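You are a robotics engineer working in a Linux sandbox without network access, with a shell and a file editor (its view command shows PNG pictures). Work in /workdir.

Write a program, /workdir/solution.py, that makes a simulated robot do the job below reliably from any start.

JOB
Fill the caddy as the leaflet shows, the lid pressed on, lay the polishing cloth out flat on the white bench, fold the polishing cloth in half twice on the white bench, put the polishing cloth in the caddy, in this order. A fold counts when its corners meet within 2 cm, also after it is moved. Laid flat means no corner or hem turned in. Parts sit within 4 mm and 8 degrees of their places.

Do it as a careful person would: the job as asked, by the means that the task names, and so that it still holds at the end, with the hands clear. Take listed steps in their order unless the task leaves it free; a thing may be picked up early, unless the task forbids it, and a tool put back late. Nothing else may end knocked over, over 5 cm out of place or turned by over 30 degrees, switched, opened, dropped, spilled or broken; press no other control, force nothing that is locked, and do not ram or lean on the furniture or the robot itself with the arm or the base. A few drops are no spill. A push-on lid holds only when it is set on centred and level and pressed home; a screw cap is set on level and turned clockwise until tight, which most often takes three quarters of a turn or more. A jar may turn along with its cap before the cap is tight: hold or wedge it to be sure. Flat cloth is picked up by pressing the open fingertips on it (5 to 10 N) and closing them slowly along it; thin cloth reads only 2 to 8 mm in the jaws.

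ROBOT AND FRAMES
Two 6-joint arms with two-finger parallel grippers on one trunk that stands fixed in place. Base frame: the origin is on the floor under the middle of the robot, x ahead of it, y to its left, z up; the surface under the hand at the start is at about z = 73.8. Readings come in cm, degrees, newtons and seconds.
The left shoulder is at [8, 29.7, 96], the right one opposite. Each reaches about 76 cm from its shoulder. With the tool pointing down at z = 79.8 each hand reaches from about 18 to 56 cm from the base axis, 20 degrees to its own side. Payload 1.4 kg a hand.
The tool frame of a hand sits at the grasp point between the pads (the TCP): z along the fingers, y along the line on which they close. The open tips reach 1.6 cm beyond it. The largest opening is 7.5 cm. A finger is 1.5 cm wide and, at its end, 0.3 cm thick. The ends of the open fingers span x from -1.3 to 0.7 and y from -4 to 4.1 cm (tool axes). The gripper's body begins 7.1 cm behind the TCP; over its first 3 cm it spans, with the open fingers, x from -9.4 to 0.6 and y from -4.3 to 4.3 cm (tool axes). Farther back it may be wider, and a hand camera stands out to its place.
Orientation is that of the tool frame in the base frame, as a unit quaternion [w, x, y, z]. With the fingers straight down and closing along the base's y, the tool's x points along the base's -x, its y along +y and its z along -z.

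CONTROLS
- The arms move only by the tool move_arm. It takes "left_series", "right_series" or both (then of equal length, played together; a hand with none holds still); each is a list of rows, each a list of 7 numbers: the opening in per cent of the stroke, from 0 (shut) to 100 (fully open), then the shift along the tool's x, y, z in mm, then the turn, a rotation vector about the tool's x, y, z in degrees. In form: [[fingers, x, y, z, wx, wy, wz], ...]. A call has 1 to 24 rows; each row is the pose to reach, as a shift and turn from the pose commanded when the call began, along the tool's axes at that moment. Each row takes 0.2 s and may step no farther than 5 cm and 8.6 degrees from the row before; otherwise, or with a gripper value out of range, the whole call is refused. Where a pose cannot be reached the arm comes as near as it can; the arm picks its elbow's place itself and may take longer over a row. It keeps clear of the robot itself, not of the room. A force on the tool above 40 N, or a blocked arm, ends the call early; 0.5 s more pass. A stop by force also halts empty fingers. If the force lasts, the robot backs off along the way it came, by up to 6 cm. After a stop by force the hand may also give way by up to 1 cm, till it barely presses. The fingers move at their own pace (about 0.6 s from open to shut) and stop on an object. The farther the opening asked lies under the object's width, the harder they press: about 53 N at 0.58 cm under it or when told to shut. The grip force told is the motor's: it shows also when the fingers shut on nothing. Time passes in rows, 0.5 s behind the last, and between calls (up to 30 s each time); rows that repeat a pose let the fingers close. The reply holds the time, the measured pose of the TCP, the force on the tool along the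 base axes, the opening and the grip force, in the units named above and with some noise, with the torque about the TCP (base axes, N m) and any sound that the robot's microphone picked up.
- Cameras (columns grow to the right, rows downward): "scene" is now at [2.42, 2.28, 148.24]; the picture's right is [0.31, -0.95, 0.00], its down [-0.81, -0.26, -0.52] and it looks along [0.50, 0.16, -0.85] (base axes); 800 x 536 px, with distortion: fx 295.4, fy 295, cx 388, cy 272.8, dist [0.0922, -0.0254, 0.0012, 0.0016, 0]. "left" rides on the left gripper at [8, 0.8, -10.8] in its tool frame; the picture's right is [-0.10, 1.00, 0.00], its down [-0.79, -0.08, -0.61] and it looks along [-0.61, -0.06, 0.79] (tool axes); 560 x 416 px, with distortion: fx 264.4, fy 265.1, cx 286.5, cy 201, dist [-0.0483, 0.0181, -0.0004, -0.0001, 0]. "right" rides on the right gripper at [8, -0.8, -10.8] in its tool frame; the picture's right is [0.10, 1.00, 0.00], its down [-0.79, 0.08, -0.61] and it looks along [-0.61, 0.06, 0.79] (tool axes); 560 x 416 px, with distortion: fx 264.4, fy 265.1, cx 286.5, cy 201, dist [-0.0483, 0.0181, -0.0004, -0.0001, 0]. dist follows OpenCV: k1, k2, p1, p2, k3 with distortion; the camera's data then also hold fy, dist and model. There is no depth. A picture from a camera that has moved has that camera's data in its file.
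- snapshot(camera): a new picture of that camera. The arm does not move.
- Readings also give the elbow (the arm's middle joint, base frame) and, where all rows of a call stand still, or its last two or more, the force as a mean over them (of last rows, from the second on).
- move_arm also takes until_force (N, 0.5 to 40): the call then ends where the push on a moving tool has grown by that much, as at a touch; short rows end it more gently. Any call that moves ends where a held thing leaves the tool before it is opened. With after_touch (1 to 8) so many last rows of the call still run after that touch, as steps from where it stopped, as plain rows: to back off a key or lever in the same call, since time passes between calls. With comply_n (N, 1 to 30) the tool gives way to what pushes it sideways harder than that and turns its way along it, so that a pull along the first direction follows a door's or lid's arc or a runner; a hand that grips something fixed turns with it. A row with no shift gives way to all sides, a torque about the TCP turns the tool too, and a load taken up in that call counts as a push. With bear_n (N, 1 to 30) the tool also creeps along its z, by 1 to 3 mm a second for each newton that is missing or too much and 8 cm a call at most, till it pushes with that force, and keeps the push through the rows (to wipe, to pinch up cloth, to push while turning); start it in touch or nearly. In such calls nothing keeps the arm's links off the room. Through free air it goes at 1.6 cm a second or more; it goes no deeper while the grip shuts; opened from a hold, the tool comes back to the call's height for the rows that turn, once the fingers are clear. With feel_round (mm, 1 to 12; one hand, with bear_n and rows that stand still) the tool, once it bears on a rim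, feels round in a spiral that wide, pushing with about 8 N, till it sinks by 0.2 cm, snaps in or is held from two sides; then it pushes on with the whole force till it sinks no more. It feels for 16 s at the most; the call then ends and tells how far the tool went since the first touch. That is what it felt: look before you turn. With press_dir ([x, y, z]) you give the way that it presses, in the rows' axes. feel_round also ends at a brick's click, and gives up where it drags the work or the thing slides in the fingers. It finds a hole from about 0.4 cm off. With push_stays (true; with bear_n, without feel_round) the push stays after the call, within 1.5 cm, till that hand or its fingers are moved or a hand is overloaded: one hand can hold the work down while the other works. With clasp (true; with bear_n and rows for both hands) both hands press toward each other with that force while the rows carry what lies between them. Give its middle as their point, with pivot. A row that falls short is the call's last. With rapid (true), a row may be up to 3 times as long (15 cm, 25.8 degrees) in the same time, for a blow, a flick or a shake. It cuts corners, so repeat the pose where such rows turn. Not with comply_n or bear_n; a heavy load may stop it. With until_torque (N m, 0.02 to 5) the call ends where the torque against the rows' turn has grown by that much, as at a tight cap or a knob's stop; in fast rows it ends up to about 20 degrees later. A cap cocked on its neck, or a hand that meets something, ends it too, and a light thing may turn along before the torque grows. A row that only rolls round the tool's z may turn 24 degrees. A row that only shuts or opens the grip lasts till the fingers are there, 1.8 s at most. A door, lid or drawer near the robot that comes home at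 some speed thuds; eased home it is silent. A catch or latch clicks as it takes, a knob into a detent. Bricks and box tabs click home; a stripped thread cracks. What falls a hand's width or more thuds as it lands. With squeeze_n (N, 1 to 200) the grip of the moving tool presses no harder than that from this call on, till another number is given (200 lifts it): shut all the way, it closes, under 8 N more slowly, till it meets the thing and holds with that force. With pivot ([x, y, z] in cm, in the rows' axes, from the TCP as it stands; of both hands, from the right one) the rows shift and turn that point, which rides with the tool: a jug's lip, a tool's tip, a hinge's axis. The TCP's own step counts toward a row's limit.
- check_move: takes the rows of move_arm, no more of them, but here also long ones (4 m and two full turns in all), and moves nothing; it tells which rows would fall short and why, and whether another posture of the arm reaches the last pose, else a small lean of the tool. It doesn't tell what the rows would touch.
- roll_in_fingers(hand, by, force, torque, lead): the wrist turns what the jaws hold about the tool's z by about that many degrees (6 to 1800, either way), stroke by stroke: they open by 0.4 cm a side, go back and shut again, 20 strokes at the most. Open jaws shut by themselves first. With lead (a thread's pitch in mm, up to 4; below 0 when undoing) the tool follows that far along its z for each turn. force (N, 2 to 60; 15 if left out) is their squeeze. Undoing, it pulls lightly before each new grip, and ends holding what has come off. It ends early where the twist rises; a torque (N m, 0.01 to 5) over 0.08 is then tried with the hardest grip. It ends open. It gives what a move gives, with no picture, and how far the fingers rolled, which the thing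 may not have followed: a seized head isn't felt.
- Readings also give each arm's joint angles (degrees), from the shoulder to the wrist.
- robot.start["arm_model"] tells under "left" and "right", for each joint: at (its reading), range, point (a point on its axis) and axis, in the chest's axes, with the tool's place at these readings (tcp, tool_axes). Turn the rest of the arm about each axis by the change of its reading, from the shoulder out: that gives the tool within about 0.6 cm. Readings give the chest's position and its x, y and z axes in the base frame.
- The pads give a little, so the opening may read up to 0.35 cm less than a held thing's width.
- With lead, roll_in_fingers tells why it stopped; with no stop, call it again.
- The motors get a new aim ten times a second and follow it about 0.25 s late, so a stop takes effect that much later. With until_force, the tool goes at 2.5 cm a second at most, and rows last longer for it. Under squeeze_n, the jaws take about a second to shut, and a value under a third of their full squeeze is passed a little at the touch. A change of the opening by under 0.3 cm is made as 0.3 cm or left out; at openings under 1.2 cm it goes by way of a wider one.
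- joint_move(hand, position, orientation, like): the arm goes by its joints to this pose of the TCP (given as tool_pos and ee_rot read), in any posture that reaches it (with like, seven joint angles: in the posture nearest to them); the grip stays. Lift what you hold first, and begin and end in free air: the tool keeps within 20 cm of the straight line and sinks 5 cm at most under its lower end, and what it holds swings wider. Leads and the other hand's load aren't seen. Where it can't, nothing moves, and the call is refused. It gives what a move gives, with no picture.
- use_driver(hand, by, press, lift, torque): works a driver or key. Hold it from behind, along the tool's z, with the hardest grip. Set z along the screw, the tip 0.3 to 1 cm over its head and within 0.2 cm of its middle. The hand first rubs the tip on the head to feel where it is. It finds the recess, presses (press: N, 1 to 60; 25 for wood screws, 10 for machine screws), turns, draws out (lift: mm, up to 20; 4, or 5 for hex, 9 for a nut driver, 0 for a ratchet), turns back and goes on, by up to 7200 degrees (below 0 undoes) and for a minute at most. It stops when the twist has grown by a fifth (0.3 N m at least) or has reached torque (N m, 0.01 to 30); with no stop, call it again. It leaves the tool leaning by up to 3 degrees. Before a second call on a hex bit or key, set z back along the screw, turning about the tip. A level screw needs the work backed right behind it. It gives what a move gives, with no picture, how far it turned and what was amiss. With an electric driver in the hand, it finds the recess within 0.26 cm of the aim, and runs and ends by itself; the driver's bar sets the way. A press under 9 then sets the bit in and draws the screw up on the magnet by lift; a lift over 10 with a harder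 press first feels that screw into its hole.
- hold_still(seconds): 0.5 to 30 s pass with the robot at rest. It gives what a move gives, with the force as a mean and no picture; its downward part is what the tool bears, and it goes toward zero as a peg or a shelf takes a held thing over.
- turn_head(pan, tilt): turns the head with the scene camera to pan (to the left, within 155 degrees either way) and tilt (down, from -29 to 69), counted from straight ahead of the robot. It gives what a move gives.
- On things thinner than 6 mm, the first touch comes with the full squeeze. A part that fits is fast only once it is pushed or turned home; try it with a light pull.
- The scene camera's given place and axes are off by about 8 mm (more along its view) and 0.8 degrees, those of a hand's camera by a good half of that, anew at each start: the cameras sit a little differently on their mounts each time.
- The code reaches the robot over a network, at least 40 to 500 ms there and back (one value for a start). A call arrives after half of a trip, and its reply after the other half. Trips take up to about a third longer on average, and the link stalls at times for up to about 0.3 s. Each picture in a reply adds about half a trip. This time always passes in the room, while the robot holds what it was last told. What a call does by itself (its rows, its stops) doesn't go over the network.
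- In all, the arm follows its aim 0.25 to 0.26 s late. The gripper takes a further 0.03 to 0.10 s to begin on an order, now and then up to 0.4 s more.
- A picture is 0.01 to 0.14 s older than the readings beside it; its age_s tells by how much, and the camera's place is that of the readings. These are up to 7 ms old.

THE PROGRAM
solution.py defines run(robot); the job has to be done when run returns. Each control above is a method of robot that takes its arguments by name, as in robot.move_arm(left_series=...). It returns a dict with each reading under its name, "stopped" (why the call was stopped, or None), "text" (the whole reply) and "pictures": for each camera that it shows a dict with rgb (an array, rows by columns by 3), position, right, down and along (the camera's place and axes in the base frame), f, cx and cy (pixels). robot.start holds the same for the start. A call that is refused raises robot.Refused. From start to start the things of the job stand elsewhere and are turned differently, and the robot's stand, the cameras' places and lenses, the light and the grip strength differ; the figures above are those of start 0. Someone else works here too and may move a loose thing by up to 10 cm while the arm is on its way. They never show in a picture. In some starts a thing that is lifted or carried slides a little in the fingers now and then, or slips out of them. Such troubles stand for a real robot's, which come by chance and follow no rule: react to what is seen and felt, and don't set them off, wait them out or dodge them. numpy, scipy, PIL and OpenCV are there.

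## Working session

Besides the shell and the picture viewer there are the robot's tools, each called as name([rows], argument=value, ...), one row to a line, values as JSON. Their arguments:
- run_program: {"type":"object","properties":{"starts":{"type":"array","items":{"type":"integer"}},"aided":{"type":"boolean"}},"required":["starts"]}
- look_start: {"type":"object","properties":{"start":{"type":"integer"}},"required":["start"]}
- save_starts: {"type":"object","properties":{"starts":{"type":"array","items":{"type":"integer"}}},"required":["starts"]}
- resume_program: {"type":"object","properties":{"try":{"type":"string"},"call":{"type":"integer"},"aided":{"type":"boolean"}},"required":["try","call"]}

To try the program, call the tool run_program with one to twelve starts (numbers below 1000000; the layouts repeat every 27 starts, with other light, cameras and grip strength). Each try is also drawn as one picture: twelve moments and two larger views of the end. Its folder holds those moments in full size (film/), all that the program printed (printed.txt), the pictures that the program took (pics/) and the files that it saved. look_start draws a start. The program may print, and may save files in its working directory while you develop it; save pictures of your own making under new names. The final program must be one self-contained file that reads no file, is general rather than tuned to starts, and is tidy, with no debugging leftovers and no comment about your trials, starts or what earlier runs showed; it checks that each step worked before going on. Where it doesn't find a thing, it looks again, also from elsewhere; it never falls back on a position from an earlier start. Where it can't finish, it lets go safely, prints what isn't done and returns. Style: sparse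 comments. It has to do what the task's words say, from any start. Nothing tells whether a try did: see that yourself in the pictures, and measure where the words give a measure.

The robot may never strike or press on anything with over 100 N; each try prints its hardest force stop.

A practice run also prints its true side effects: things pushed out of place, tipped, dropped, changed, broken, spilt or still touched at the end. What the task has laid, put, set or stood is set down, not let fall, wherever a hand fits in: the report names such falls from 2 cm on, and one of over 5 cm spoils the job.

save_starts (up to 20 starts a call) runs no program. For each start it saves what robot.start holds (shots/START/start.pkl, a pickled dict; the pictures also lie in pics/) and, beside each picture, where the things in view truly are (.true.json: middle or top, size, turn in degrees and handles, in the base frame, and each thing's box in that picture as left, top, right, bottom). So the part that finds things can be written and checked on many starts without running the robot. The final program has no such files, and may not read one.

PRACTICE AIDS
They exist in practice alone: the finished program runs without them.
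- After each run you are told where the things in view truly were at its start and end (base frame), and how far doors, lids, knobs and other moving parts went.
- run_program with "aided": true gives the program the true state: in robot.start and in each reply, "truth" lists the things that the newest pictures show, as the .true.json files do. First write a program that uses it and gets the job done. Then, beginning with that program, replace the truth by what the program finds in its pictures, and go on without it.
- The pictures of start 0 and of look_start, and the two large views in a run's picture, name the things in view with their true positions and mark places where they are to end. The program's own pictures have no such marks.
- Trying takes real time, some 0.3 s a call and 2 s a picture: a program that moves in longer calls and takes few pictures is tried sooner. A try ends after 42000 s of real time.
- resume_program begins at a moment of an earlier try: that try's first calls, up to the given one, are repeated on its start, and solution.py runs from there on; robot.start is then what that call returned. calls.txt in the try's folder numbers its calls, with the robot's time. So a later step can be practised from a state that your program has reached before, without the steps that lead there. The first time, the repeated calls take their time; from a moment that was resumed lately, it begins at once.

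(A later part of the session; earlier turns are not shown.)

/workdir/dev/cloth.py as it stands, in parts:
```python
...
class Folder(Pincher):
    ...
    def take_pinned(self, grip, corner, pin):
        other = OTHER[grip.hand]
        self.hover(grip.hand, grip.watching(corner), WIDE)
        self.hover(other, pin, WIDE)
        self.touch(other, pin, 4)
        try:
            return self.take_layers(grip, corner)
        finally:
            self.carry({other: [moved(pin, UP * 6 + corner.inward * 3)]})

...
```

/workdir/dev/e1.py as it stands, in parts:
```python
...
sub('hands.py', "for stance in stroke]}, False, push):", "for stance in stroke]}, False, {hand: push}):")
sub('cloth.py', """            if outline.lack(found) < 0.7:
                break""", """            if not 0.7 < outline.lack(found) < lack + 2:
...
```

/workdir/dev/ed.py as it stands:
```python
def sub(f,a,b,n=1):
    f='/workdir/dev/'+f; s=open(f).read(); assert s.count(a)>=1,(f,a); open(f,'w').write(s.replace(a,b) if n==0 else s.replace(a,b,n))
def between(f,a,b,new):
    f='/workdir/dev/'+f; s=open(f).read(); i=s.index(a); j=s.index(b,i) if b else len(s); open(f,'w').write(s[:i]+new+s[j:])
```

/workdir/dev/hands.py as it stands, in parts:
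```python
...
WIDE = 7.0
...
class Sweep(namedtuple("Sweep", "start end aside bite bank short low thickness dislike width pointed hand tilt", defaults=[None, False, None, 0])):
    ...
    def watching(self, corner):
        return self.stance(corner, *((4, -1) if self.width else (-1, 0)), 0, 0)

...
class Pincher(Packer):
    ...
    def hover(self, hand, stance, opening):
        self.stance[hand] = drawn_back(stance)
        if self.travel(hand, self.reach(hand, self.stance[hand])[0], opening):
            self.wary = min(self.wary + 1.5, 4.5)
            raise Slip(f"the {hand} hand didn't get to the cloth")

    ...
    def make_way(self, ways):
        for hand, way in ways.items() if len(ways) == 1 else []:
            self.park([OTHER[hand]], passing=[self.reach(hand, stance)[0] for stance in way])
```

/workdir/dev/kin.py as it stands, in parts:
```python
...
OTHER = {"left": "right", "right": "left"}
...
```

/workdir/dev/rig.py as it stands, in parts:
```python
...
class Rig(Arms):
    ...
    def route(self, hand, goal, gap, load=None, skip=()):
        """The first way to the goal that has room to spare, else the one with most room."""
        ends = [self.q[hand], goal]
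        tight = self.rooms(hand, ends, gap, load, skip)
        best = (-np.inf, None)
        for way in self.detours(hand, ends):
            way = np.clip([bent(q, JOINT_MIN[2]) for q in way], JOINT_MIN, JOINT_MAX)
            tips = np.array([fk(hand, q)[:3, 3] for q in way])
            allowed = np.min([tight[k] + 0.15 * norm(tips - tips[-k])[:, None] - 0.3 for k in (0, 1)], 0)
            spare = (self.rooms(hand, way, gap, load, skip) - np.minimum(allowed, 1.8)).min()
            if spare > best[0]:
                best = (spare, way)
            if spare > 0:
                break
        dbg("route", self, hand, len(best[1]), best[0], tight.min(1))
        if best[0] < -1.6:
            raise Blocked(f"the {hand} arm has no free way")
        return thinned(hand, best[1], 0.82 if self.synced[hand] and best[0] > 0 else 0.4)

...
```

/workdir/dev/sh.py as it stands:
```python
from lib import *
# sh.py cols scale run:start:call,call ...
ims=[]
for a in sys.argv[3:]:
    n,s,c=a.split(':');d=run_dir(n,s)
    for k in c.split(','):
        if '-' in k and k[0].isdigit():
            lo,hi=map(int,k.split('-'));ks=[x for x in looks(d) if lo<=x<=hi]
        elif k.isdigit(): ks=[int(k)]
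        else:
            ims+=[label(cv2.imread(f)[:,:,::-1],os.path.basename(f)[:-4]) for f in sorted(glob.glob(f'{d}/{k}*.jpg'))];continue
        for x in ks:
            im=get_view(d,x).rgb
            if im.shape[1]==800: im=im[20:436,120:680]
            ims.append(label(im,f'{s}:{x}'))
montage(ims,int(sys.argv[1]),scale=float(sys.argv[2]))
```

```bash
cd /workdir/dev && python - <<'E'
from ed import *
sub('rig.py','if best[0] < -1.6:','if best[0] < -1.6 or tight[1, 2] < -6:')
sub('cloth.py','''        other = OTHER[grip.hand]
        self.hover(grip.hand, grip.watching(corner), WIDE)''','''        other = OTHER[grip.hand]
        self.make_way({grip.hand: [grip.watching(corner)]})
        self.hover(grip.hand, grip.watching(corner), WIDE)''')
E
cat parts.py; grep -n -A22 "def heap_points\|def cloth_mask" find.py | head -50
```

```text
# ---------------------------------------------------------------- filling the caddy

PAD = np.array([0.0, 0.0, 0.9])
SIGHT_LINE = np.linspace([2.5, 0, -2], [7, 0, -9], 6)
TIPS_AT = {"tin": 2.85, "lid": 0.22, "brush": 8.3, "flask": 3.5, "cork": 2.95}
LID_SEAT, LID_RIM = 3.5, 0.82
TILTS = (-44, -38, -24, -12, 0, 12, 24, 34, 42, 49, 57, 65)
LYING_TILTS = (-140, -120, -100, -80, -60, -40, 40, 60, 80, 100, 120, 140)
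SURE = {"caddy": 0.7, "tin": 0.55, "lid": 0.62, "brush": 0.52, "flask": 0.52, "cork": 0.68, "stand": 0.68}


class Grasp:
    """The tool's pose in a part's axes, and the part's width there."""

    def __init__(self, name, azimuth, tilt):
        shape, R = SHAPES[name], tool_axes(azimuth, tilt)
        self.azimuth, self.tilt = azimuth, tilt
        self.T = pose(R, np.r_[-(R @ PAD)[:2], TIPS_AT[name] + tip_drop(R)])
        self.width = 2 * (np.abs(R[:2, 1]) @ shape.half[:2] if isinstance(shape, Box) else shape.radius)
        self.opening = min(self.width + 2.0, STROKE)


class Packer(Rig):
    mishaps = ()

    def unfold(self, hand, goal):
        """Takes a folded arm's camera round its own shoulder, reaching out no farther than is needed."""
        for _ in range(8):
            q = self.q[hand]
            way = through(q, np.r_[goal[0], q[1:3], 5, 0, 0], goal - [0, 0, 0, 20, 0, 0])
            if q[2] < 150 or not self.go(hand, thinned(hand, way, 0.4)):
                return
            self.go(hand, [self.q[hand] - [0, 0, 0, 4, 0, 0]])

    def find_room(self):
        """Draws the arms in, then finds the bench and the leaflet."""
        pan, tilt = self.state["head pan, tilt"]
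        ways = {}
        for hand in HANDS:
            tucked = np.array([pan + 5 * SIDE[hand], -48, 100, 80, 0, 0])
            self.unfold(hand, tucked)
            T = self.tool(hand)
            rise = self.line(hand, shifted(T, UP * max(0, 96 - T[2, 3])), 3, ease=False)
            ways[hand] = [(q, self.grip[hand]) for q in thinned(hand, [*rise, *through(rise[-1], tucked)])]
        self.follow(ways)
        for hand in HANDS:
            self.sync(hand)
        for turn in (0, -12, 12, 0):
            if turn or "bench" in self.world.slot:
                self.read(self.robot.turn_head(pan=pan + turn, tilt=tilt))
            view = self.look()
            level = 74.0
            self.world.reset("bench", find_bench(view, level) + [level], [1.5, 1.5, 1.5, 1.0])
            if self.observe(view, "bench", 0.6) >= 0.6:
                break
        else:
            raise Trouble("the bench wasn't found")
        self.balance(view)
        score, T = find_leaflet(view, self.bench)
        if score > 0.35:
            self.world.put("leaflet", T)
        self.survey()

    def calibrate(self, hand):
        """Learns where a hand truly is by looking at the things that the head has seen."""
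        self.park([OTHER[hand]])
        things = [self.world.place(name)[:3, 3] for name in self.world.riders(None) if name != "leaflet"]
        middle, count = np.mean(things, 0), 0
        for aside, far in ((0, 32), (-14, 28), (10, 28), (0, 40), (-20, 40)):
            if self.peer(hand, middle + self.bench[:3, 1] * aside, far):
                view = self.look(hand)
                support = self.world.observe_all(view)
                dbg("calibrate", self, hand, support, self.world.joint_error(hand, self.q[hand]))
                if support >= 0.25:
                    count += 1
                    for name in ["bench"] + self.world.riders(None):
                        if name == "bench" or (name != "leaflet" and self.in_sight(view, name) > 0.5):
                            self.observe(view, name, 0.6)
            if count == 2:
                return

    def track(self, view, name):
        """Finds a thing on the bench afresh; forgets it if its place shows empty."""
        world = self.world
        taken = [(other, world.place(other)) for other in world.riders(None)
                 if name != other in ("caddy", "leaflet") or {name, other} == {"stand", "cork"}]
        score, T = find_thing(view, name, self.bench, taken)
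        if name in PARTS and name != "lid" and score < 0.74:
            lying = find_thing(view, name, self.bench, taken, True)
            score, T = lying if lying[0] > score + 0.08 else (score, T)
        dbg("track", self, view, name, score, T)
        if score < SURE[name]:
            if name in PARTS and name in world.on and self.in_sight(view, name) > 0.7:
                world.forget(name)
            return False
        upright = T[2, 2] > 0.9
        spin = 0.0 if upright and isinstance(SHAPES[name], Lathe) else 4.0
        same = name in world.on and world.on[name] is None
        if same:
            d = untwist(inv(world.place(name)) @ T)
            period = {"cork": 180, "stand": 90}.get(name, 360)
            same = norm(d[:3]) < 1.5 and abs(wrap(norm(d[3:]), period)) < 12
        if same:
            world.loosen(name, [0.12, 0.12, 0, 0, 0, spin / 6])
        else:
            world.put(name, T if spin else pose(p=T[:3, 3]), [1.0, 1.0, 0, 0, 0, spin])
        if self.observe(view, name) < 0.5 and same:
            world.put(name, T if spin else pose(p=T[:3, 3]), [1.0, 1.0, 0, 0, 0, spin])
            self.observe(view, name)
        return True

    def survey(self, wanted=("caddy",)):
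        """Looks over the bench with the head; for what is missing, with the arms elsewhere and then from the hands."""
        def missing():
            return [name for name in wanted if name not in self.world.on]

        unseen = plane_grid(self.bench @ pose(p=[-13, 0, 0]), (20, 45), 5).reshape(-1, 3)
        for attempt in range(3):
            self.park(watch=unseen)
            view = self.look()
            self.scan(view, missing() if attempt else ("caddy",) + PARTS + ("stand",))
            if not attempt:
                self.heap = heap_points(view, self.bench, ~self.cover(view, "bench"))
            unseen = unseen[~view.shows(view.project(unseen))]
            if not missing() or not len(unseen):
                break
        for hand, aside in (("right", -22), ("left", 18), ("right", 0), ("left", 0), ("right", -36)):
            if missing():
                self.park([OTHER[hand]])
                if self.peer(hand, apply(self.bench, [-16, aside, 0])):
                    view = self.look(hand)
                    self.world.observe_all(view)
                    self.scan(view, missing())
        if missing():
            raise Trouble(f"the {missing()[0]} wasn't found")

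    def scan(self, view, names):
        for name in names:
            if self.world.on.get(name) is None:
                self.track(view, name)

    def peer(self, hand, point, far=30.0):
        """Points a hand's camera at a spot."""
        qs, cost = [], []
        ahead = heading(point - arm_root(hand))
        for tilt in (-30, -15, 0, 15):
            for turn in (-50, -25, 0, 25, 50):
                R = tool_axes(ahead + turn, tilt)
                q = self.solve(hand, pose(R, point - R @ apply(self.world.mount(hand), [0, -0.25 * far, far])))
                if q is not None:
                    qs.append(q)
                    cost.append(abs(tilt + 15) + 0.4 * abs(turn))
        cost = np.array(cost) + 1e3 * (self.room(hand, qs, STROKE) < 2) if qs else [1e3]
        return np.min(cost) < 1e3 and not self.travel(hand, qs[np.argmin(cost)], STROKE)

    # Planning

    def seat(self, name, turn=0.0):
        """Where a part belongs, turned about its axis."""
        if name == "lid":
            return self.world.place("tin") @ pose(rot_z(turn), UP * LID_SEAT)
        return self.world.place("caddy") @ pose(rot_z(turn), [POCKET[name], POCKET_ROW, CADDY_FLOOR])

    def misgiving(self, hand, name, tool):
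        """Against a pose in which something hides the part from the hand's camera, or in which it went wrong before."""
        hidden = max(0, 1 - self.distance(apply(tool, SIGHT_LINE), [name, "cloth"]).min())
        changes = [untwist(inv(tool) @ T) for other, T in self.mishaps if other == hand]
        return 1.5 * hidden + sum(norm(d[:3]) < 12 and norm(d[3:]) < 35 for d in changes)

    def holds(self, name, T, tilts, taking):
        """How good each (hand, tilt, azimuth) is for taking or leaving the part at T."""
        shape, found = SHAPES[name], {}
        for hand in HANDS:
            trials = {}
            for tilt in tilts:
                for azimuth in range(0, 360, 90 if isinstance(shape, Box) else 10):
                    grasp = Grasp(name, azimuth, tilt)
                    tool = T @ grasp.T
                    if abs(tool[2, 1]) > 0.1 or tool[2, 2] > -0.4:
                        continue
                    qs = [self.solve(hand, shifted(tool, UP * z)) for z in (-0.5, 4.0)]
                    if qs[0] is not None and qs[1] is not None:
                        gap = round(grasp.opening if taking else grasp.width + 0.7, 1)
                        trials.setdefault(gap, []).append((tilt, azimuth, self.solve(hand, tool, False), qs[1]))
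            for gap, entries in trials.items():
                skip = [name, OTHER[hand]] + ["tin"] * (name == "lid" and not taking)
                low, high = (self.room(hand, [e[k] for e in entries], gap, skip=skip) for k in (2, 3))
                for (tilt, azimuth, q, above), room in zip(entries, np.minimum(low, high)):
                    slack = np.min([np.minimum(v - JOINT_MIN, JOINT_MAX - v) for v in (q, above)])
                    if room > 0.25:
                        found[hand, tilt, azimuth] = (-3 * max(0, 1.5 - room) ** 2 - 0.03 * max(0, 10 - slack) ** 2
                                                      - (tilt / 45) ** 2 - (q[4] / 90) ** 2 - (q[5] / 130) ** 2
                                                      - self.misgiving(hand, name, self.world.tool(hand, q)))
        return found

    def transfer(self, name, takes, leaves):
        """The best way to take and leave with one grasp: (score, hand, grasp, turn at the end)."""
        period = 180 if isinstance(SHAPES[name], Box) else 1
        ends = {}
        for (hand, tilt, azimuth), score in leaves.items():
            key = (hand, tilt, azimuth % period)
            ends[key] = max(ends.get(key, (-np.inf, 0)), (score, azimuth))
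        best = (-np.inf,)
        for (hand, tilt, azimuth), score in takes.items():
            end, final = ends.get((hand, tilt, azimuth % period), (-np.inf, 0))
            if score + end > best[0]:
                best = (score + end, hand, Grasp(name, azimuth, tilt), final - azimuth)
        return best

    def free_spots(self, name, count):
        spots = plane_grid(self.bench @ pose(p=[-15, -4, 0]), (13, 28), 2.0).reshape(-1, 3)
        free = np.minimum(*(self.distance(spots + UP * z, [name]) for z in (1, 4)))
        reach = np.max([np.abs(norm(spots[:, :2] - arm_root(hand)[:2]) - 38) for hand in HANDS], 0)
        chosen = []
        for k in np.argsort(0.2 * reach - free):
            if free[k] > SHAPES[name].radius + 1.5 and all(norm(spots[k] - other) > 9 for other in chosen):
                chosen.append(spots[k])
        return chosen[:count]

    def plan(self, name):
        """The next move of a part: (hand, grasp, turn, bench pose or None for its seat)."""
        T = self.world.place(name)
        tilts = TILTS if T[2, 2] > 0.9 else (-62, -54, -46, 54, 60, 66)
        takes = self.holds(name, T, tilts, True)
        leaves = self.holds(name, self.seat(name), TILTS, False)
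        best = self.transfer(name, takes, leaves) + (None,)
        if best[0] < -5:
            for spot in self.free_spots(name, 7):
                for turn in range(0, 180, 30) if isinstance(SHAPES[name], Box) else [0]:
                    relay = pose(rot_z(turn), spot)
                    first = self.transfer(name, takes, self.holds(name, relay, tilts, False))
                    if first[0] - 2 > best[0]:
                        score = first[0] - 2 + max(self.transfer(name, self.holds(name, relay, TILTS, True), leaves)[0], -40)
                        best = max(best, (score, *first[1:], relay), key=by_score)
        if np.isinf(best[0]) and T[2, 2] < 0.9:
            takes = self.holds(name, T, LYING_TILTS, True)
            for spot, hand in itertools.product(self.free_spots(name, 3), HANDS):
                R = rot_z(heading(arm_root(hand) - spot) - heading(T[:3, 2])) @ T[:3, :3]
                relay = pose(R, np.r_[spot[:2] - R[:2, 2] * SHAPES[name].height / 2, T[2, 3]])
                score, *move = self.transfer(name, takes, self.holds(name, relay, LYING_TILTS, False))
                best = max(best, (score - norm(spot - arm_root(hand)), *move, relay), key=by_score)
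        dbg("plan", self, name, best, len(takes), len(leaves))
        if not np.isfinite(best[0]) or not leaves:
            raise Blocked(f"no hand can bring the {name} to its place")
        return best[1:]

    # Handling

    def sight(self, hand, name):
        """Looks at a loose part from close by. False if it isn't where it was thought to be."""
        view = self.look(hand)
        before = self.world.place(name)
        self.world.loosen(name, [0.15, 0.15, 0, 0, 0, 1.0 * (isinstance(SHAPES[name], Box) or before[2, 2] < 0.9)])
        for other in self.world.riders(None):
            if other in ("leaflet", name) or self.in_sight(view, other) < 0.6:
                continue
            if norm(self.world.place(other)[:3, 3] - before[:3, 3]) < 14 + SHAPES[other].radius:
                if self.observe(view, other) < 0.35:
                    self.track(view, other)
        if self.observe(view, name) < 0.5 and not self.track(view, name):
            return False
        d = untwist(inv(before) @ self.world.place(name))
        return norm(d[:3]) < 2.5 and norm(d[3:]) < 15

    def pick(self, hand, name, grasp):
        world = self.world

        def goal(over):
            T = world.place(name) @ grasp.T
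            T = shifted(T, UP * max(0, world.level + 0.2 + tip_drop(T) - T[2, 3]))
            top = apply(world.place(name), SHAPES[name].corners)[:, 2].max()
            return T if over is None else shifted(T, UP * (top + over + tip_drop(T) - T[2, 3]))

        self.park([OTHER[hand]])
        if self.travel(hand, goal(3.5), grasp.opening) or not self.sight(hand, name):
            raise Slip(f"the {name} wasn't where it had been seen")
        for _ in range(3):
            if self.glide(hand, goal(1.0)) or not self.sight(hand, name):
                raise Slip(f"the {name} has moved")
            if norm((self.tool(hand) - goal(1.0))[:2, 3]) < 0.45:
                break
        if self.room(hand, [self.solve(hand, goal(None), False)], grasp.opening, skip=[name])[0] < 0:
            raise Slip(f"something stands in the way of the {name}")
        why = self.glide(hand, goal(None), 0.8, free=False)
        for _ in range(2):
            if not why and norm((self.tool(hand) - goal(None))[:3, 3] * [1, 1, 2 if name == "lid" else 1]) > 0.25:
                why = self.glide(hand, goal(None), 0.5, free=False)
        dbg("at", self, hand, "grasp", goal(None))
        if not why:
            self.jaws(hand, 0.0, 3, squeeze_n=200)
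        if why or abs(self.gap(hand) - grasp.width + 0.25) > 0.7:
            self.jaws(hand, grasp.opening)
            self.glide(hand, shifted(self.tool(hand), UP * 6))
            raise Slip(f"the {name} wasn't gripped")
        tool = self.tool(hand)
        T = world.place(name)
        middle = apply(inv(tool) @ T, UP * grasp.T[2, 3])
        boxy = isinstance(SHAPES[name], Box)
        self.doubt[hand][1:4, 0, 0] += 0.15
        world.put(name, shifted(T, -tool[:3, 1] * middle[1]), [0.25, 0.2, 0.15, 1.5, 1.5, 4.0 if boxy else 1.5], hand)
        self.glide(hand, shifted(tool, UP * 1.6), 0.8)
        self.see_held(self.look(hand), name)

    def see_held(self, view, name):
        hand, world = view.hand, self.world
        if self.gap(hand) > 1.0:
            for doubt, need in (([0.04, 0.02, 0.04, 0.2, 0.5, 0.2], 0.52), ([0.5, 0.1, 0.5, 1.5, 8, 1.5], 0.45)):
                world.loosen(name, doubt)
                if self.observe(view, name, need) >= need:
                    return
        raise Slip(f"the {name} has slipped")

    def see_seat(self, view, name):
        world = self.world
        for doubt in ([0.02, 0.02, 0, 0, 0, 0.1], [0.7, 0.7, 0, 0, 0, 3]):
            world.loosen("caddy", doubt)
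            if self.observe(view, "caddy", 0.5) >= 0.5:
                if name == "lid":
                    self.observe(view, "tin", 0.6)
                return True
        return False

    def tool_for(self, hand, name, T):
        """The tool's pose that brings the held part to T; a round part keeps the jaws' own turn."""
        held = inv(self.tool(hand)) @ self.world.place(name)
        return T @ inv(held)

    def align(self, hand, name, turn, height):
        """Holds the part over its seat, by eye."""
        for attempt in range(7):
            why = self.glide(hand, self.tool_for(hand, name, shifted(self.seat(name, turn), UP * height)), 0.7)
            view = self.look(hand)
            self.see_held(view, name)
            if why or not self.see_seat(view, name):
                return False
            miss = untwist(inv(shifted(self.seat(name, turn), UP * height)) @ self.world.place(name))
            dbg("align", self, name, miss)
            if norm(miss[:3]) > 2.5:
                return False
            if norm(miss[:2]) < 0.07 + 0.012 * attempt and abs(miss[2]) < 0.3 and norm(miss[3:]) < 1.5:
                break
        return True

    def bring(self, hand, name, turn, height):
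        """Carries the part to just over its seat, also if the caddy has been moved meanwhile."""
        for _ in range(3):
            over = self.tool_for(hand, name, shifted(self.seat(name, turn), UP * (height + 1.8)))
            if norm((self.world.tool(hand, self.solve(hand, over, False)) - over)[:3, 3]) > 1:
                break
            self.travel(hand, over)
            view = self.look(hand)
            self.see_held(view, name)
            if self.see_seat(view, name) and self.align(hand, name, turn, height):
                return
            self.glide(hand, shifted(self.tool(hand), UP * 4))
            if not any(self.track(self.look(camera), "caddy") for camera in (None, hand)):
                break
        raise Slip(f"the place for the {name} wasn't reached")

    def lower(self, hand, name, T):
        """Lowers the held part toward T. Gives how far above it has stayed."""
        self.glide(hand, self.tool_for(hand, name, T), 0.4, free=False)
        return self.world.place(name)[2, 3] - T[2, 3]

    def enter(self, hand, name, turn):
        """Lowers the part's foot into its pocket. Where it stands on the rim instead, that tells its true height."""
        def sunk(x):
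            return CADDY_TOP - (inv(self.world.place("caddy", x)) @ self.world.place(name, x))[2:3, 3]

        for depth in (0.7, 1.0):
            self.lower(hand, name, shifted(self.seat(name, turn), UP * (POCKET_DEPTH - depth)))
            view = self.look(hand)
            self.see_held(view, name)
            self.see_seat(view, name)
            dbg("align", self, name + " in", untwist(inv(self.seat(name, turn)) @ self.world.place(name)))
            if sunk(self.world.x)[0] > 0.55:
                return True
        self.world.learn(sunk, self.world.keys_of(view) + ["bench", name], [0.15])
        return False

    def insert(self, hand, name, turn):
        for _ in range(6):
            self.bring(hand, name, turn, POCKET_DEPTH + 0.35)
            for push, enough in ((0.15, 0.2), (0.6, 0.3), (1.2, 0.5)) if self.enter(hand, name, turn) else ():
                if self.lower(hand, name, shifted(self.seat(name, turn), -UP * push)) - push < enough:
                    return self.release(hand, name, self.seat(name, turn), "caddy")
            rise = self.seat(name)[2, 3] + POCKET_DEPTH + 1 - self.world.place(name)[2, 3]
            self.glide(hand, shifted(self.tool(hand), UP * rise))
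        raise Slip(f"the {name} didn't go into its pocket")

    def press(self, hand, forces):
        """Pushes straight down, harder and harder, till something snaps home."""
        q = self.q[hand]
        for force in forces:
            order = self.pushing(hand, q, -UP * force)
            why = self.play({hand: [(between, self.grip[hand]) for between in np.linspace(self.order[hand], order, 4)[1:]]})
            dbg("say", self, hand, f"press {force}")
            if why or self.snapped() or norm((fk(hand, q) - fk(hand, self.q[hand]))[:2, 3]) > 0.8:
                break
        q = self.q[hand]
        self.play({hand: [(self.pushing(hand, q, -UP * share * force), self.grip[hand]) for share in (0.6, 0.25, 0)]})
        self.way[hand] = np.zeros(6)
        return self.snapped()

    def snapped(self):
        return any("snap" in sound or "click" in sound for sound in self.heard)

    def cap(self, hand, turn):
        """Sets the lid on the tin, a little aside each time till it sinks over the rim, and presses it home."""
        outward = heading(self.seat("lid")[:3, 3] - arm_root(hand))
        for aside, way in ((0, 0), (0.17, 180), (0.17, 0), (0.3, 180), (0.2, 110), (0.2, 250), (0.3, 0), (0, 0)):
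            self.bring(hand, "lid", turn, LID_RIM + 0.3)
            seat = self.seat("lid", turn)
            self.heard = []
            for height in (LID_RIM + 0.15, 0.3):
                self.lower(hand, "lid", shifted(seat, toward(outward + way) * aside + UP * height))
            self.press(hand, [4])
            above = self.world.place("lid")[2, 3] - seat[2, 3]
            dbg("lid above", self, above)
            if self.snapped() or (above < 0.47 and self.press(hand, range(10, 35, 6))):
                return self.release(hand, "lid", seat, "caddy")
            self.glide(hand, shifted(self.tool(hand), UP * 2), 0.7)
        raise Slip("the lid didn't snap home")

    def release(self, hand, name, T, on=None):
        boxy = isinstance(SHAPES[name], Box)
        self.jaws(hand, min(self.gap(hand) + 1.0, STROKE), 3)
        self.world.put(name, T, [0.1, 0.1, 0.05, 0.5, 0.5, 2.0 * boxy] if on else [0.4, 0.4, 0, 0, 0, 3.0 * boxy], on)
        self.doubt[hand][1:4, 0, 0] += 0.15
        tool = self.tool(hand)
        top = apply(T, SHAPES[name].corners)[:, 2].max()
        self.glide(hand, shifted(tool, UP * (top + 2.5 + tip_drop(tool) - tool[2, 3])), 1.0)

    def set_down(self, hand, name, T):
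        self.travel(hand, self.tool_for(hand, name, shifted(T, UP * 2.0)))
        with contextlib.suppress(Slip):
            self.see_held(self.look(hand), name)
        self.land(hand, name, T)

    def land(self, hand, name, T):
        self.lower(hand, name, shifted(T, UP * 0.7))
        for push in np.arange(0.1, 1.6, 0.35):
            if self.lower(hand, name, shifted(T, -UP * push)) > 0.3:
                break
        self.release(hand, name, T)

    def seated(self, hand, name):
        """Whether the part is seen to sit in its place."""
        for camera in (hand, None):
            view = self.look(camera)
            self.see_seat(view, None)
            self.world.loosen(name, [0.1, 0.1, 0.25, 2, 2, 0])
            if self.observe(view, name, 0.45) >= 0.45:
                miss = inv(self.seat(name)) @ self.world.place(name)
                dbg("align", self, name + " seated", untwist(miss))
                return norm(miss[:3, 3]) < 0.4 and miss[2, 2] > np.cos(np.radians(8))
            self.park()
        self.world.forget(name)
        return False

    def unload(self):
        """After a mishap: puts down what a hand may still hold."""
        for name, hand in [(name, hand) for hand in HANDS for name in self.world.riders(hand)]:
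            if self.gap(hand) > 1.0:
                tool, here = self.tool(hand), self.world.place(name)
                R = rot_vec(np.degrees(np.cross(here[:3, 2], UP)) * (here[2, 2] > 0.9)) @ here[:3, :3]
                drop = -(SHAPES[name].corners @ R[2]).min()
                for spot in sorted(self.free_spots(name, 6), key=lambda spot: norm(spot - here[:3, 3])):
                    T = pose(rot_z(heading(spot - arm_root(hand)) - heading(tool[:3, 3] - arm_root(hand))) @ R, spot + UP * drop)
                    q = self.solve(hand, self.tool_for(hand, name, T))
                    if q is not None and self.room(hand, [q], self.gap(hand) + 1)[0] > 0.3:
                        self.set_down(hand, name, T)
                        break
                else:
                    self.land(hand, name, pose(here[:3, :3], np.r_[here[:2, 3], self.world.level + drop]))
            self.world.forget(name)

    def find_lid_on_tin(self):
        """A lid that has slipped from the fingers may lie loose on the tin."""
        self.park()
        view, T = self.look(), shifted(self.seat("lid"), UP * 0.5)
        top = view.project(apply(T, BALL * [1.5, 1.5, 0] + UP * SHAPES["lid"].height))
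        if sample(colour_maps(view)["green"], top).mean() > 0.5:
            self.world.put("lid", T, [0.4, 0.4, 0.2, 3, 3, 0], "caddy")
            self.observe(view, "lid")

    def fit(self, name):
        """Brings one part to its place and sees that it sits there."""
        self.mishaps, hand = [], HANDS[0]
        for _ in range(12):
            if name not in self.world.on:
                self.survey(("caddy", name))
            try:
                hand, grasp, turn, relay = self.plan(name)
                self.pick(hand, name, grasp)
                if relay is not None:
                    self.set_down(hand, name, relay @ pose(rot_z(turn)))
                    continue
                if name == "lid":
                    self.cap(hand, turn)
                else:
                    self.insert(hand, name, turn)
                if self.seated(hand, name):
                    return
            except Slip as slip:
                dbg("slip", self, slip)
                self.mishaps.append((hand, self.tool(hand)))
                self.unload()
                if name == "lid" and name not in self.world.on:
                    self.find_lid_on_tin()
                self.survey(("caddy", name))
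        raise Trouble(f"the {name} isn't in its place")
173:def cloth_mask(view, bare=True):
174-    """The larger yellow patches; seen low from a hand, they are pale."""
175-    maps = colour_maps(view)
176-    mask = np.uint8((cv2.blur(maps["cloth"] + maps["sheen"] * bool(view.hand), (3, 3)) > 0.5) & bare)
177-    _, labels, stats, _ = cv2.connectedComponentsWithStats(mask)
178-    areas = np.r_[0, stats[1:, cv2.CC_STAT_AREA]]
179-    return (areas > max(40, 0.03 * areas.max()))[labels]
180-
181-
182:def heap_points(view, bench, bare):
183-    """Points in the crumpled cloth, to keep clear of."""
184-    grid = plane_grid(bench @ pose(p=UP * 2), BENCH_HALF, 1.5).reshape(-1, 3)
185-    mask = ndimage.binary_erosion(cloth_mask(view, bare), iterations=3)
186-    return grid[sample(np.float32(mask), view.project(grid)) > 0.5]
```

```bash
cd /workdir/runs && n=0; for d in $(ls -d 1[0-3]*_start* 0[3-9]*_start*); do f=$d/log.txt; [ -f $f ] || continue; grep -q "calibrate\|plan tin" $f || continue; n=$((n+1)); s=$(grep -E "SLIP the (tin|lid|brush|flask|cork) has slipped" $f | awk '{print $5}' | xargs); [ -n "$s" ] && echo -n "$d:$s:$(grep -E 'STAGE (tin|lid|brush|flask|cork)' $f | tail -1 | awk '{print $4}') | "; done; echo; echo total $n; cd ../dev; grep -v -E "follow|obs " ../runs/135_start226/log.txt | tail -22 | cut -c1-190; echo; grep -v -E "follow|obs |track" ../runs/135_start220/log.txt | sed -n '/STAGE lid/,$p' | head -40| cut -c1-170
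```

```text
044_start11:cork:cork | 053_start11:tin:cork | 053_start3:flask:brush | 116_start148:flask:cork | 126_start174:tin: | 127_start181:flask flask flask flask flask flask flask:cork | 129_start189:lid:tin | 129_start196:tin:cork | 129_start213:tin:cork | 135_start220:brush:lid | 135_start226:tin: | 
total 136
32 56s   track None flask 0.76 [ 39.76 -16.1   75.42] LYING
32 56s   track None cork 0.85 [52.28  8.92 73.86] False
32 56s   track None stand 0.95 [ 48.78 -20.2   73.86] False
32 56s    route right 37 0.80 [2.6 2.6]
34 64s   track None tin 0.38 [ 54.69 -10.84  76.54] LYING
35 64s   track None tin 0.37 [ 54.75 -10.88  76.54] LYING
35 64s    route right 56 0.00 [2.6 2.6]
37 71s   track right tin 0.24 [39.36 -4.89 76.52] LYING
37 71s    route right 47 0.80 [2.6 2.6]
38 75s    route left 51 0.80 [2.6 2.6]
42 84s   track left tin 0.23 [42.68 -4.56 76.48] LYING
42 84s    route left 51 0.80 [2.6 2.6]
43 89s    route right 50 0.80 [2.6 2.6]
45 93s   track right tin 0.23 [38.63 -7.44 76.5 ] LYING
45 93s    route right 50 0.80 [2.6 2.6]
46 98s    route left 45 0.80 [2.6 2.6]
48 102s   track left tin 0.32 [39.5  -2.71 76.51] LYING
48 102s    route left 45 0.80 [2.6 2.6]
49 107s    route right 46 0.80 [2.6 2.6]
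51 110s   track right tin 0.26 [ 61.77 -14.15  76.48] LYING
51 110s    route right 46 0.80 [2.6 2.6]
53 114s END MEET [ 7.4 14.9] all 24.6 xy 24.5

81 101s STAGE lid
81 101s PLAN brush -0.14 right 12 60 40 False
81 101s    route right 32 0.47 [2.28 2.6 ]
86 109s   at grasp [-0.04 -0.14 -0.01] [-0.8, -0.4, 1.9]
89 112s    route right 44 0.30 [2.55 1.34]
90 115s   ! {'stopped': 'stopped in row 12 (right hand): the held thing left the tool; the commanded pose is now the measu
91 115s SLIP the brush has slipped
91 115s    route right 51 0.80 [2.6 2.6]
95 125s PLAN brush -4.52 right -46 180 140 [ 29.07 -10.68  74.23]
95 125s    route right 54 0.80 [2.6 2.6]
97 137s SLIP the brush wasn't where it had been seen
97 137s    route right 54 0.80 [2.6 2.6]
99 143s PLAN brush -5.52 right -46 180 140 [ 29.07 -10.68  74.23]
99 143s    route right 54 0.80 [2.6 2.6]
103 156s SLIP the brush has moved
103 156s    route right 56 0.80 [2.6 2.6]
105 162s PLAN brush -6.52 right -46 180 140 [ 29.08 -10.72  74.2 ]
105 162s    route right 54 0.80 [2.6 2.6]
107 174s SLIP the brush wasn't where it had been seen
107 174s    route right 54 0.80 [2.6 2.6]
109 179s PLAN brush -7.52 right -46 180 140 [ 29.09 -10.72  74.2 ]
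109 179s    route right 54 0.80 [2.6 2.6]
111 191s SLIP the brush wasn't where it had been seen
111 191s    route right 54 0.80 [2.6 2.6]
113 197s PLAN brush -8.52 right -46 180 140 [ 29.09 -10.72  74.2 ]
113 197s    route right 54 0.80 [2.6 2.6]
115 209s SLIP the brush wasn't where it had been seen
115 209s    route right 54 0.80 [2.6 2.6]
117 214s PLAN brush -9.52 right -46 180 140 [ 29.1  -10.72  74.2 ]
117 214s    route right 54 0.80 [2.6 2.6]
124 232s   at grasp [-0.06  0.01 -0.08] [-2.3, -0.2, 1.6]
127 234s    route right 41 0.30 [-3.55  2.6 ]
137 251s   ! {'heard': 'thud, thud'}
138 253s PLAN brush -0.14 right 12 260 -160 False
138 253s    route right 26 0.55 [2.6 2.6]
140 259s SLIP the brush wasn't where it had been seen
140 259s    route right 32 0.80 [2.6 2.6]
142 263s    route right 49 0.80 [2.6 2.6]
144 268s    route right 49 0.80 [2.6 2.6]
145 272s    route left 45 0.80 [2.6 2.6]
```

```bash
cd /workdir/dev && ./lg 135 220 92 138 "follow|route" 130 | grep -E "brush|at grasp|heard" | cut -c1-130 | tail -32; python sh.py 5 0.55 135:220:95,97,119-137; grep -n "BENCH_HALF =" *.py; grep -n -A32 "def observe(self" world.py
```

```text
103 156s obs right brush 0.50 err [ 2.18 -0.98 -2.12]
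103 156s track right brush 0.17 [ 66.02 -17.61 74.19] False
103 156s SLIP the brush has moved
105 162s track None brush 0.84 [ 71.7 -17.81 75.05] LYING
105 162s obs None brush 0.92 err [ 1.79 -1.28 -2.12]
105 162s PLAN brush -6.52 right -46 180 140 [ 29.08 -10.72 74.2 ]
107 174s obs right brush 0.49 err [ 1.79 -1.28 -2.12]
107 174s track right brush 0.40 [ 64.79 -17.24 75.05] LYING
107 174s SLIP the brush wasn't where it had been seen
109 179s track None brush 0.86 [ 71.84 -17.8 75.05] LYING
109 179s obs None brush 0.93 err [ 1.85 -1.29 -2.11]
109 179s PLAN brush -7.52 right -46 180 140 [ 29.09 -10.72 74.2 ]
111 191s obs right brush 0.49 err [ 1.85 -1.29 -2.12]
111 191s track right brush 0.41 [ 64.96 -17.26 75.05] LYING
111 191s SLIP the brush wasn't where it had been seen
113 197s track None brush 0.86 [ 71.9 -17.8 75.05] LYING
113 197s obs None brush 0.93 err [ 1.88 -1.29 -2.11]
113 197s PLAN brush -8.52 right -46 180 140 [ 29.09 -10.72 74.2 ]
115 209s obs right brush 0.49 err [ 1.88 -1.29 -2.12]
115 209s track right brush 0.39 [ 65.08 -17.03 75.05] LYING
115 209s SLIP the brush wasn't where it had been seen
117 214s track None brush 0.85 [ 71.74 -17.82 75.06] LYING
117 214s obs None brush 0.94 err [ 1.8 -1.3 -2.11]
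117 214s PLAN brush -9.52 right -46 180 140 [ 29.1 -10.72 74.2 ]
119 226s obs right brush 0.51 err [ 2.07 -0.98 -2.14]
121 228s obs right brush 0.54 err [ 2.23 -0.88 -2.16]
124 232s at grasp [-0.06 0.01 -0.08] [-2.3, -0.2, 1.6]
127 234s obs right brush 0.48 err [ 2.23 -0.95 -1.94]
127 234s obs right brush 0.75 err [ 2.28 -0.5 -2.17]
130 242s obs right brush 0.55 err [-1.97 0.82 -4.16]
137 251s ! {'heard': 'thud, thud'}
138 253s PLAN brush -0.14 right 12 260 -160 False
world.py:9:BENCH_HALF = np.array([34.8, 48.2])
158:    def observe(self, view, name, need=0.5, commit=True):
159-        far = norm(self.place(name)[:3, 3] - view.T[:3, 3])
160-        on = self.on.get(name)
161-        lean = {"bench": 0.1, "caddy": 0.12, "leaflet": 1.5}.get(name, 0.2 if on else 0.6)
162-        noise = [0.02 + (0.006 if name == "leaflet" else 0.0012) * far] * 3 + [lean] * 3
163-        shape = SHAPES[name]
164-        if on and name in POCKET:
165-            foot = (inv(self.place("caddy")) @ self.place(name))[:3, 3] - [POCKET[name], POCKET_ROW, CADDY_TOP]
166-            shape = Sunk(shape, -foot[2]) if norm(foot[:2]) < 1 and foot[2] < -0.2 else shape
167-        keys = self.keys_of(view) + ["bench", name] + ["caddy"] * (on == "caddy")
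168-        return self.match(view, shape, lambda x: inv(self.camera(view, x)) @ self.place(name, x),
169-                          keys, need, noise, commit)
170-
171-    def observe_all(self, view):
172-        """Learns the camera's pose from all that stands on the bench together."""
173-        names = [name for name in self.on if self.on[name] not in HANDS and name != "leaflet"]
174-        back = inv(self.place("bench"))
175-        group = Group([(SHAPES[name], back @ self.place(name)) for name in names + ["bench"]])
176-        return self.match(view, group, lambda x: inv(self.camera(view, x)) @ self.place("bench", x),
177-                          self.keys_of(view) + ["bench"], 0.25, [0.35] * 3 + [0.4] * 3)
178-
179-    def observe_fingers(self, view, gap):
180-        shape = Wire([stroke(P, 0.3) for P in both_fingers(FINGER_OUTLINE, gap)])
181-        return self.match(view, shape, lambda x: inv(self.mount(view.hand, x)), [(view.hand, "mount")],
182-                          0.7, [0.04] * 3 + [0.3] * 3)
```

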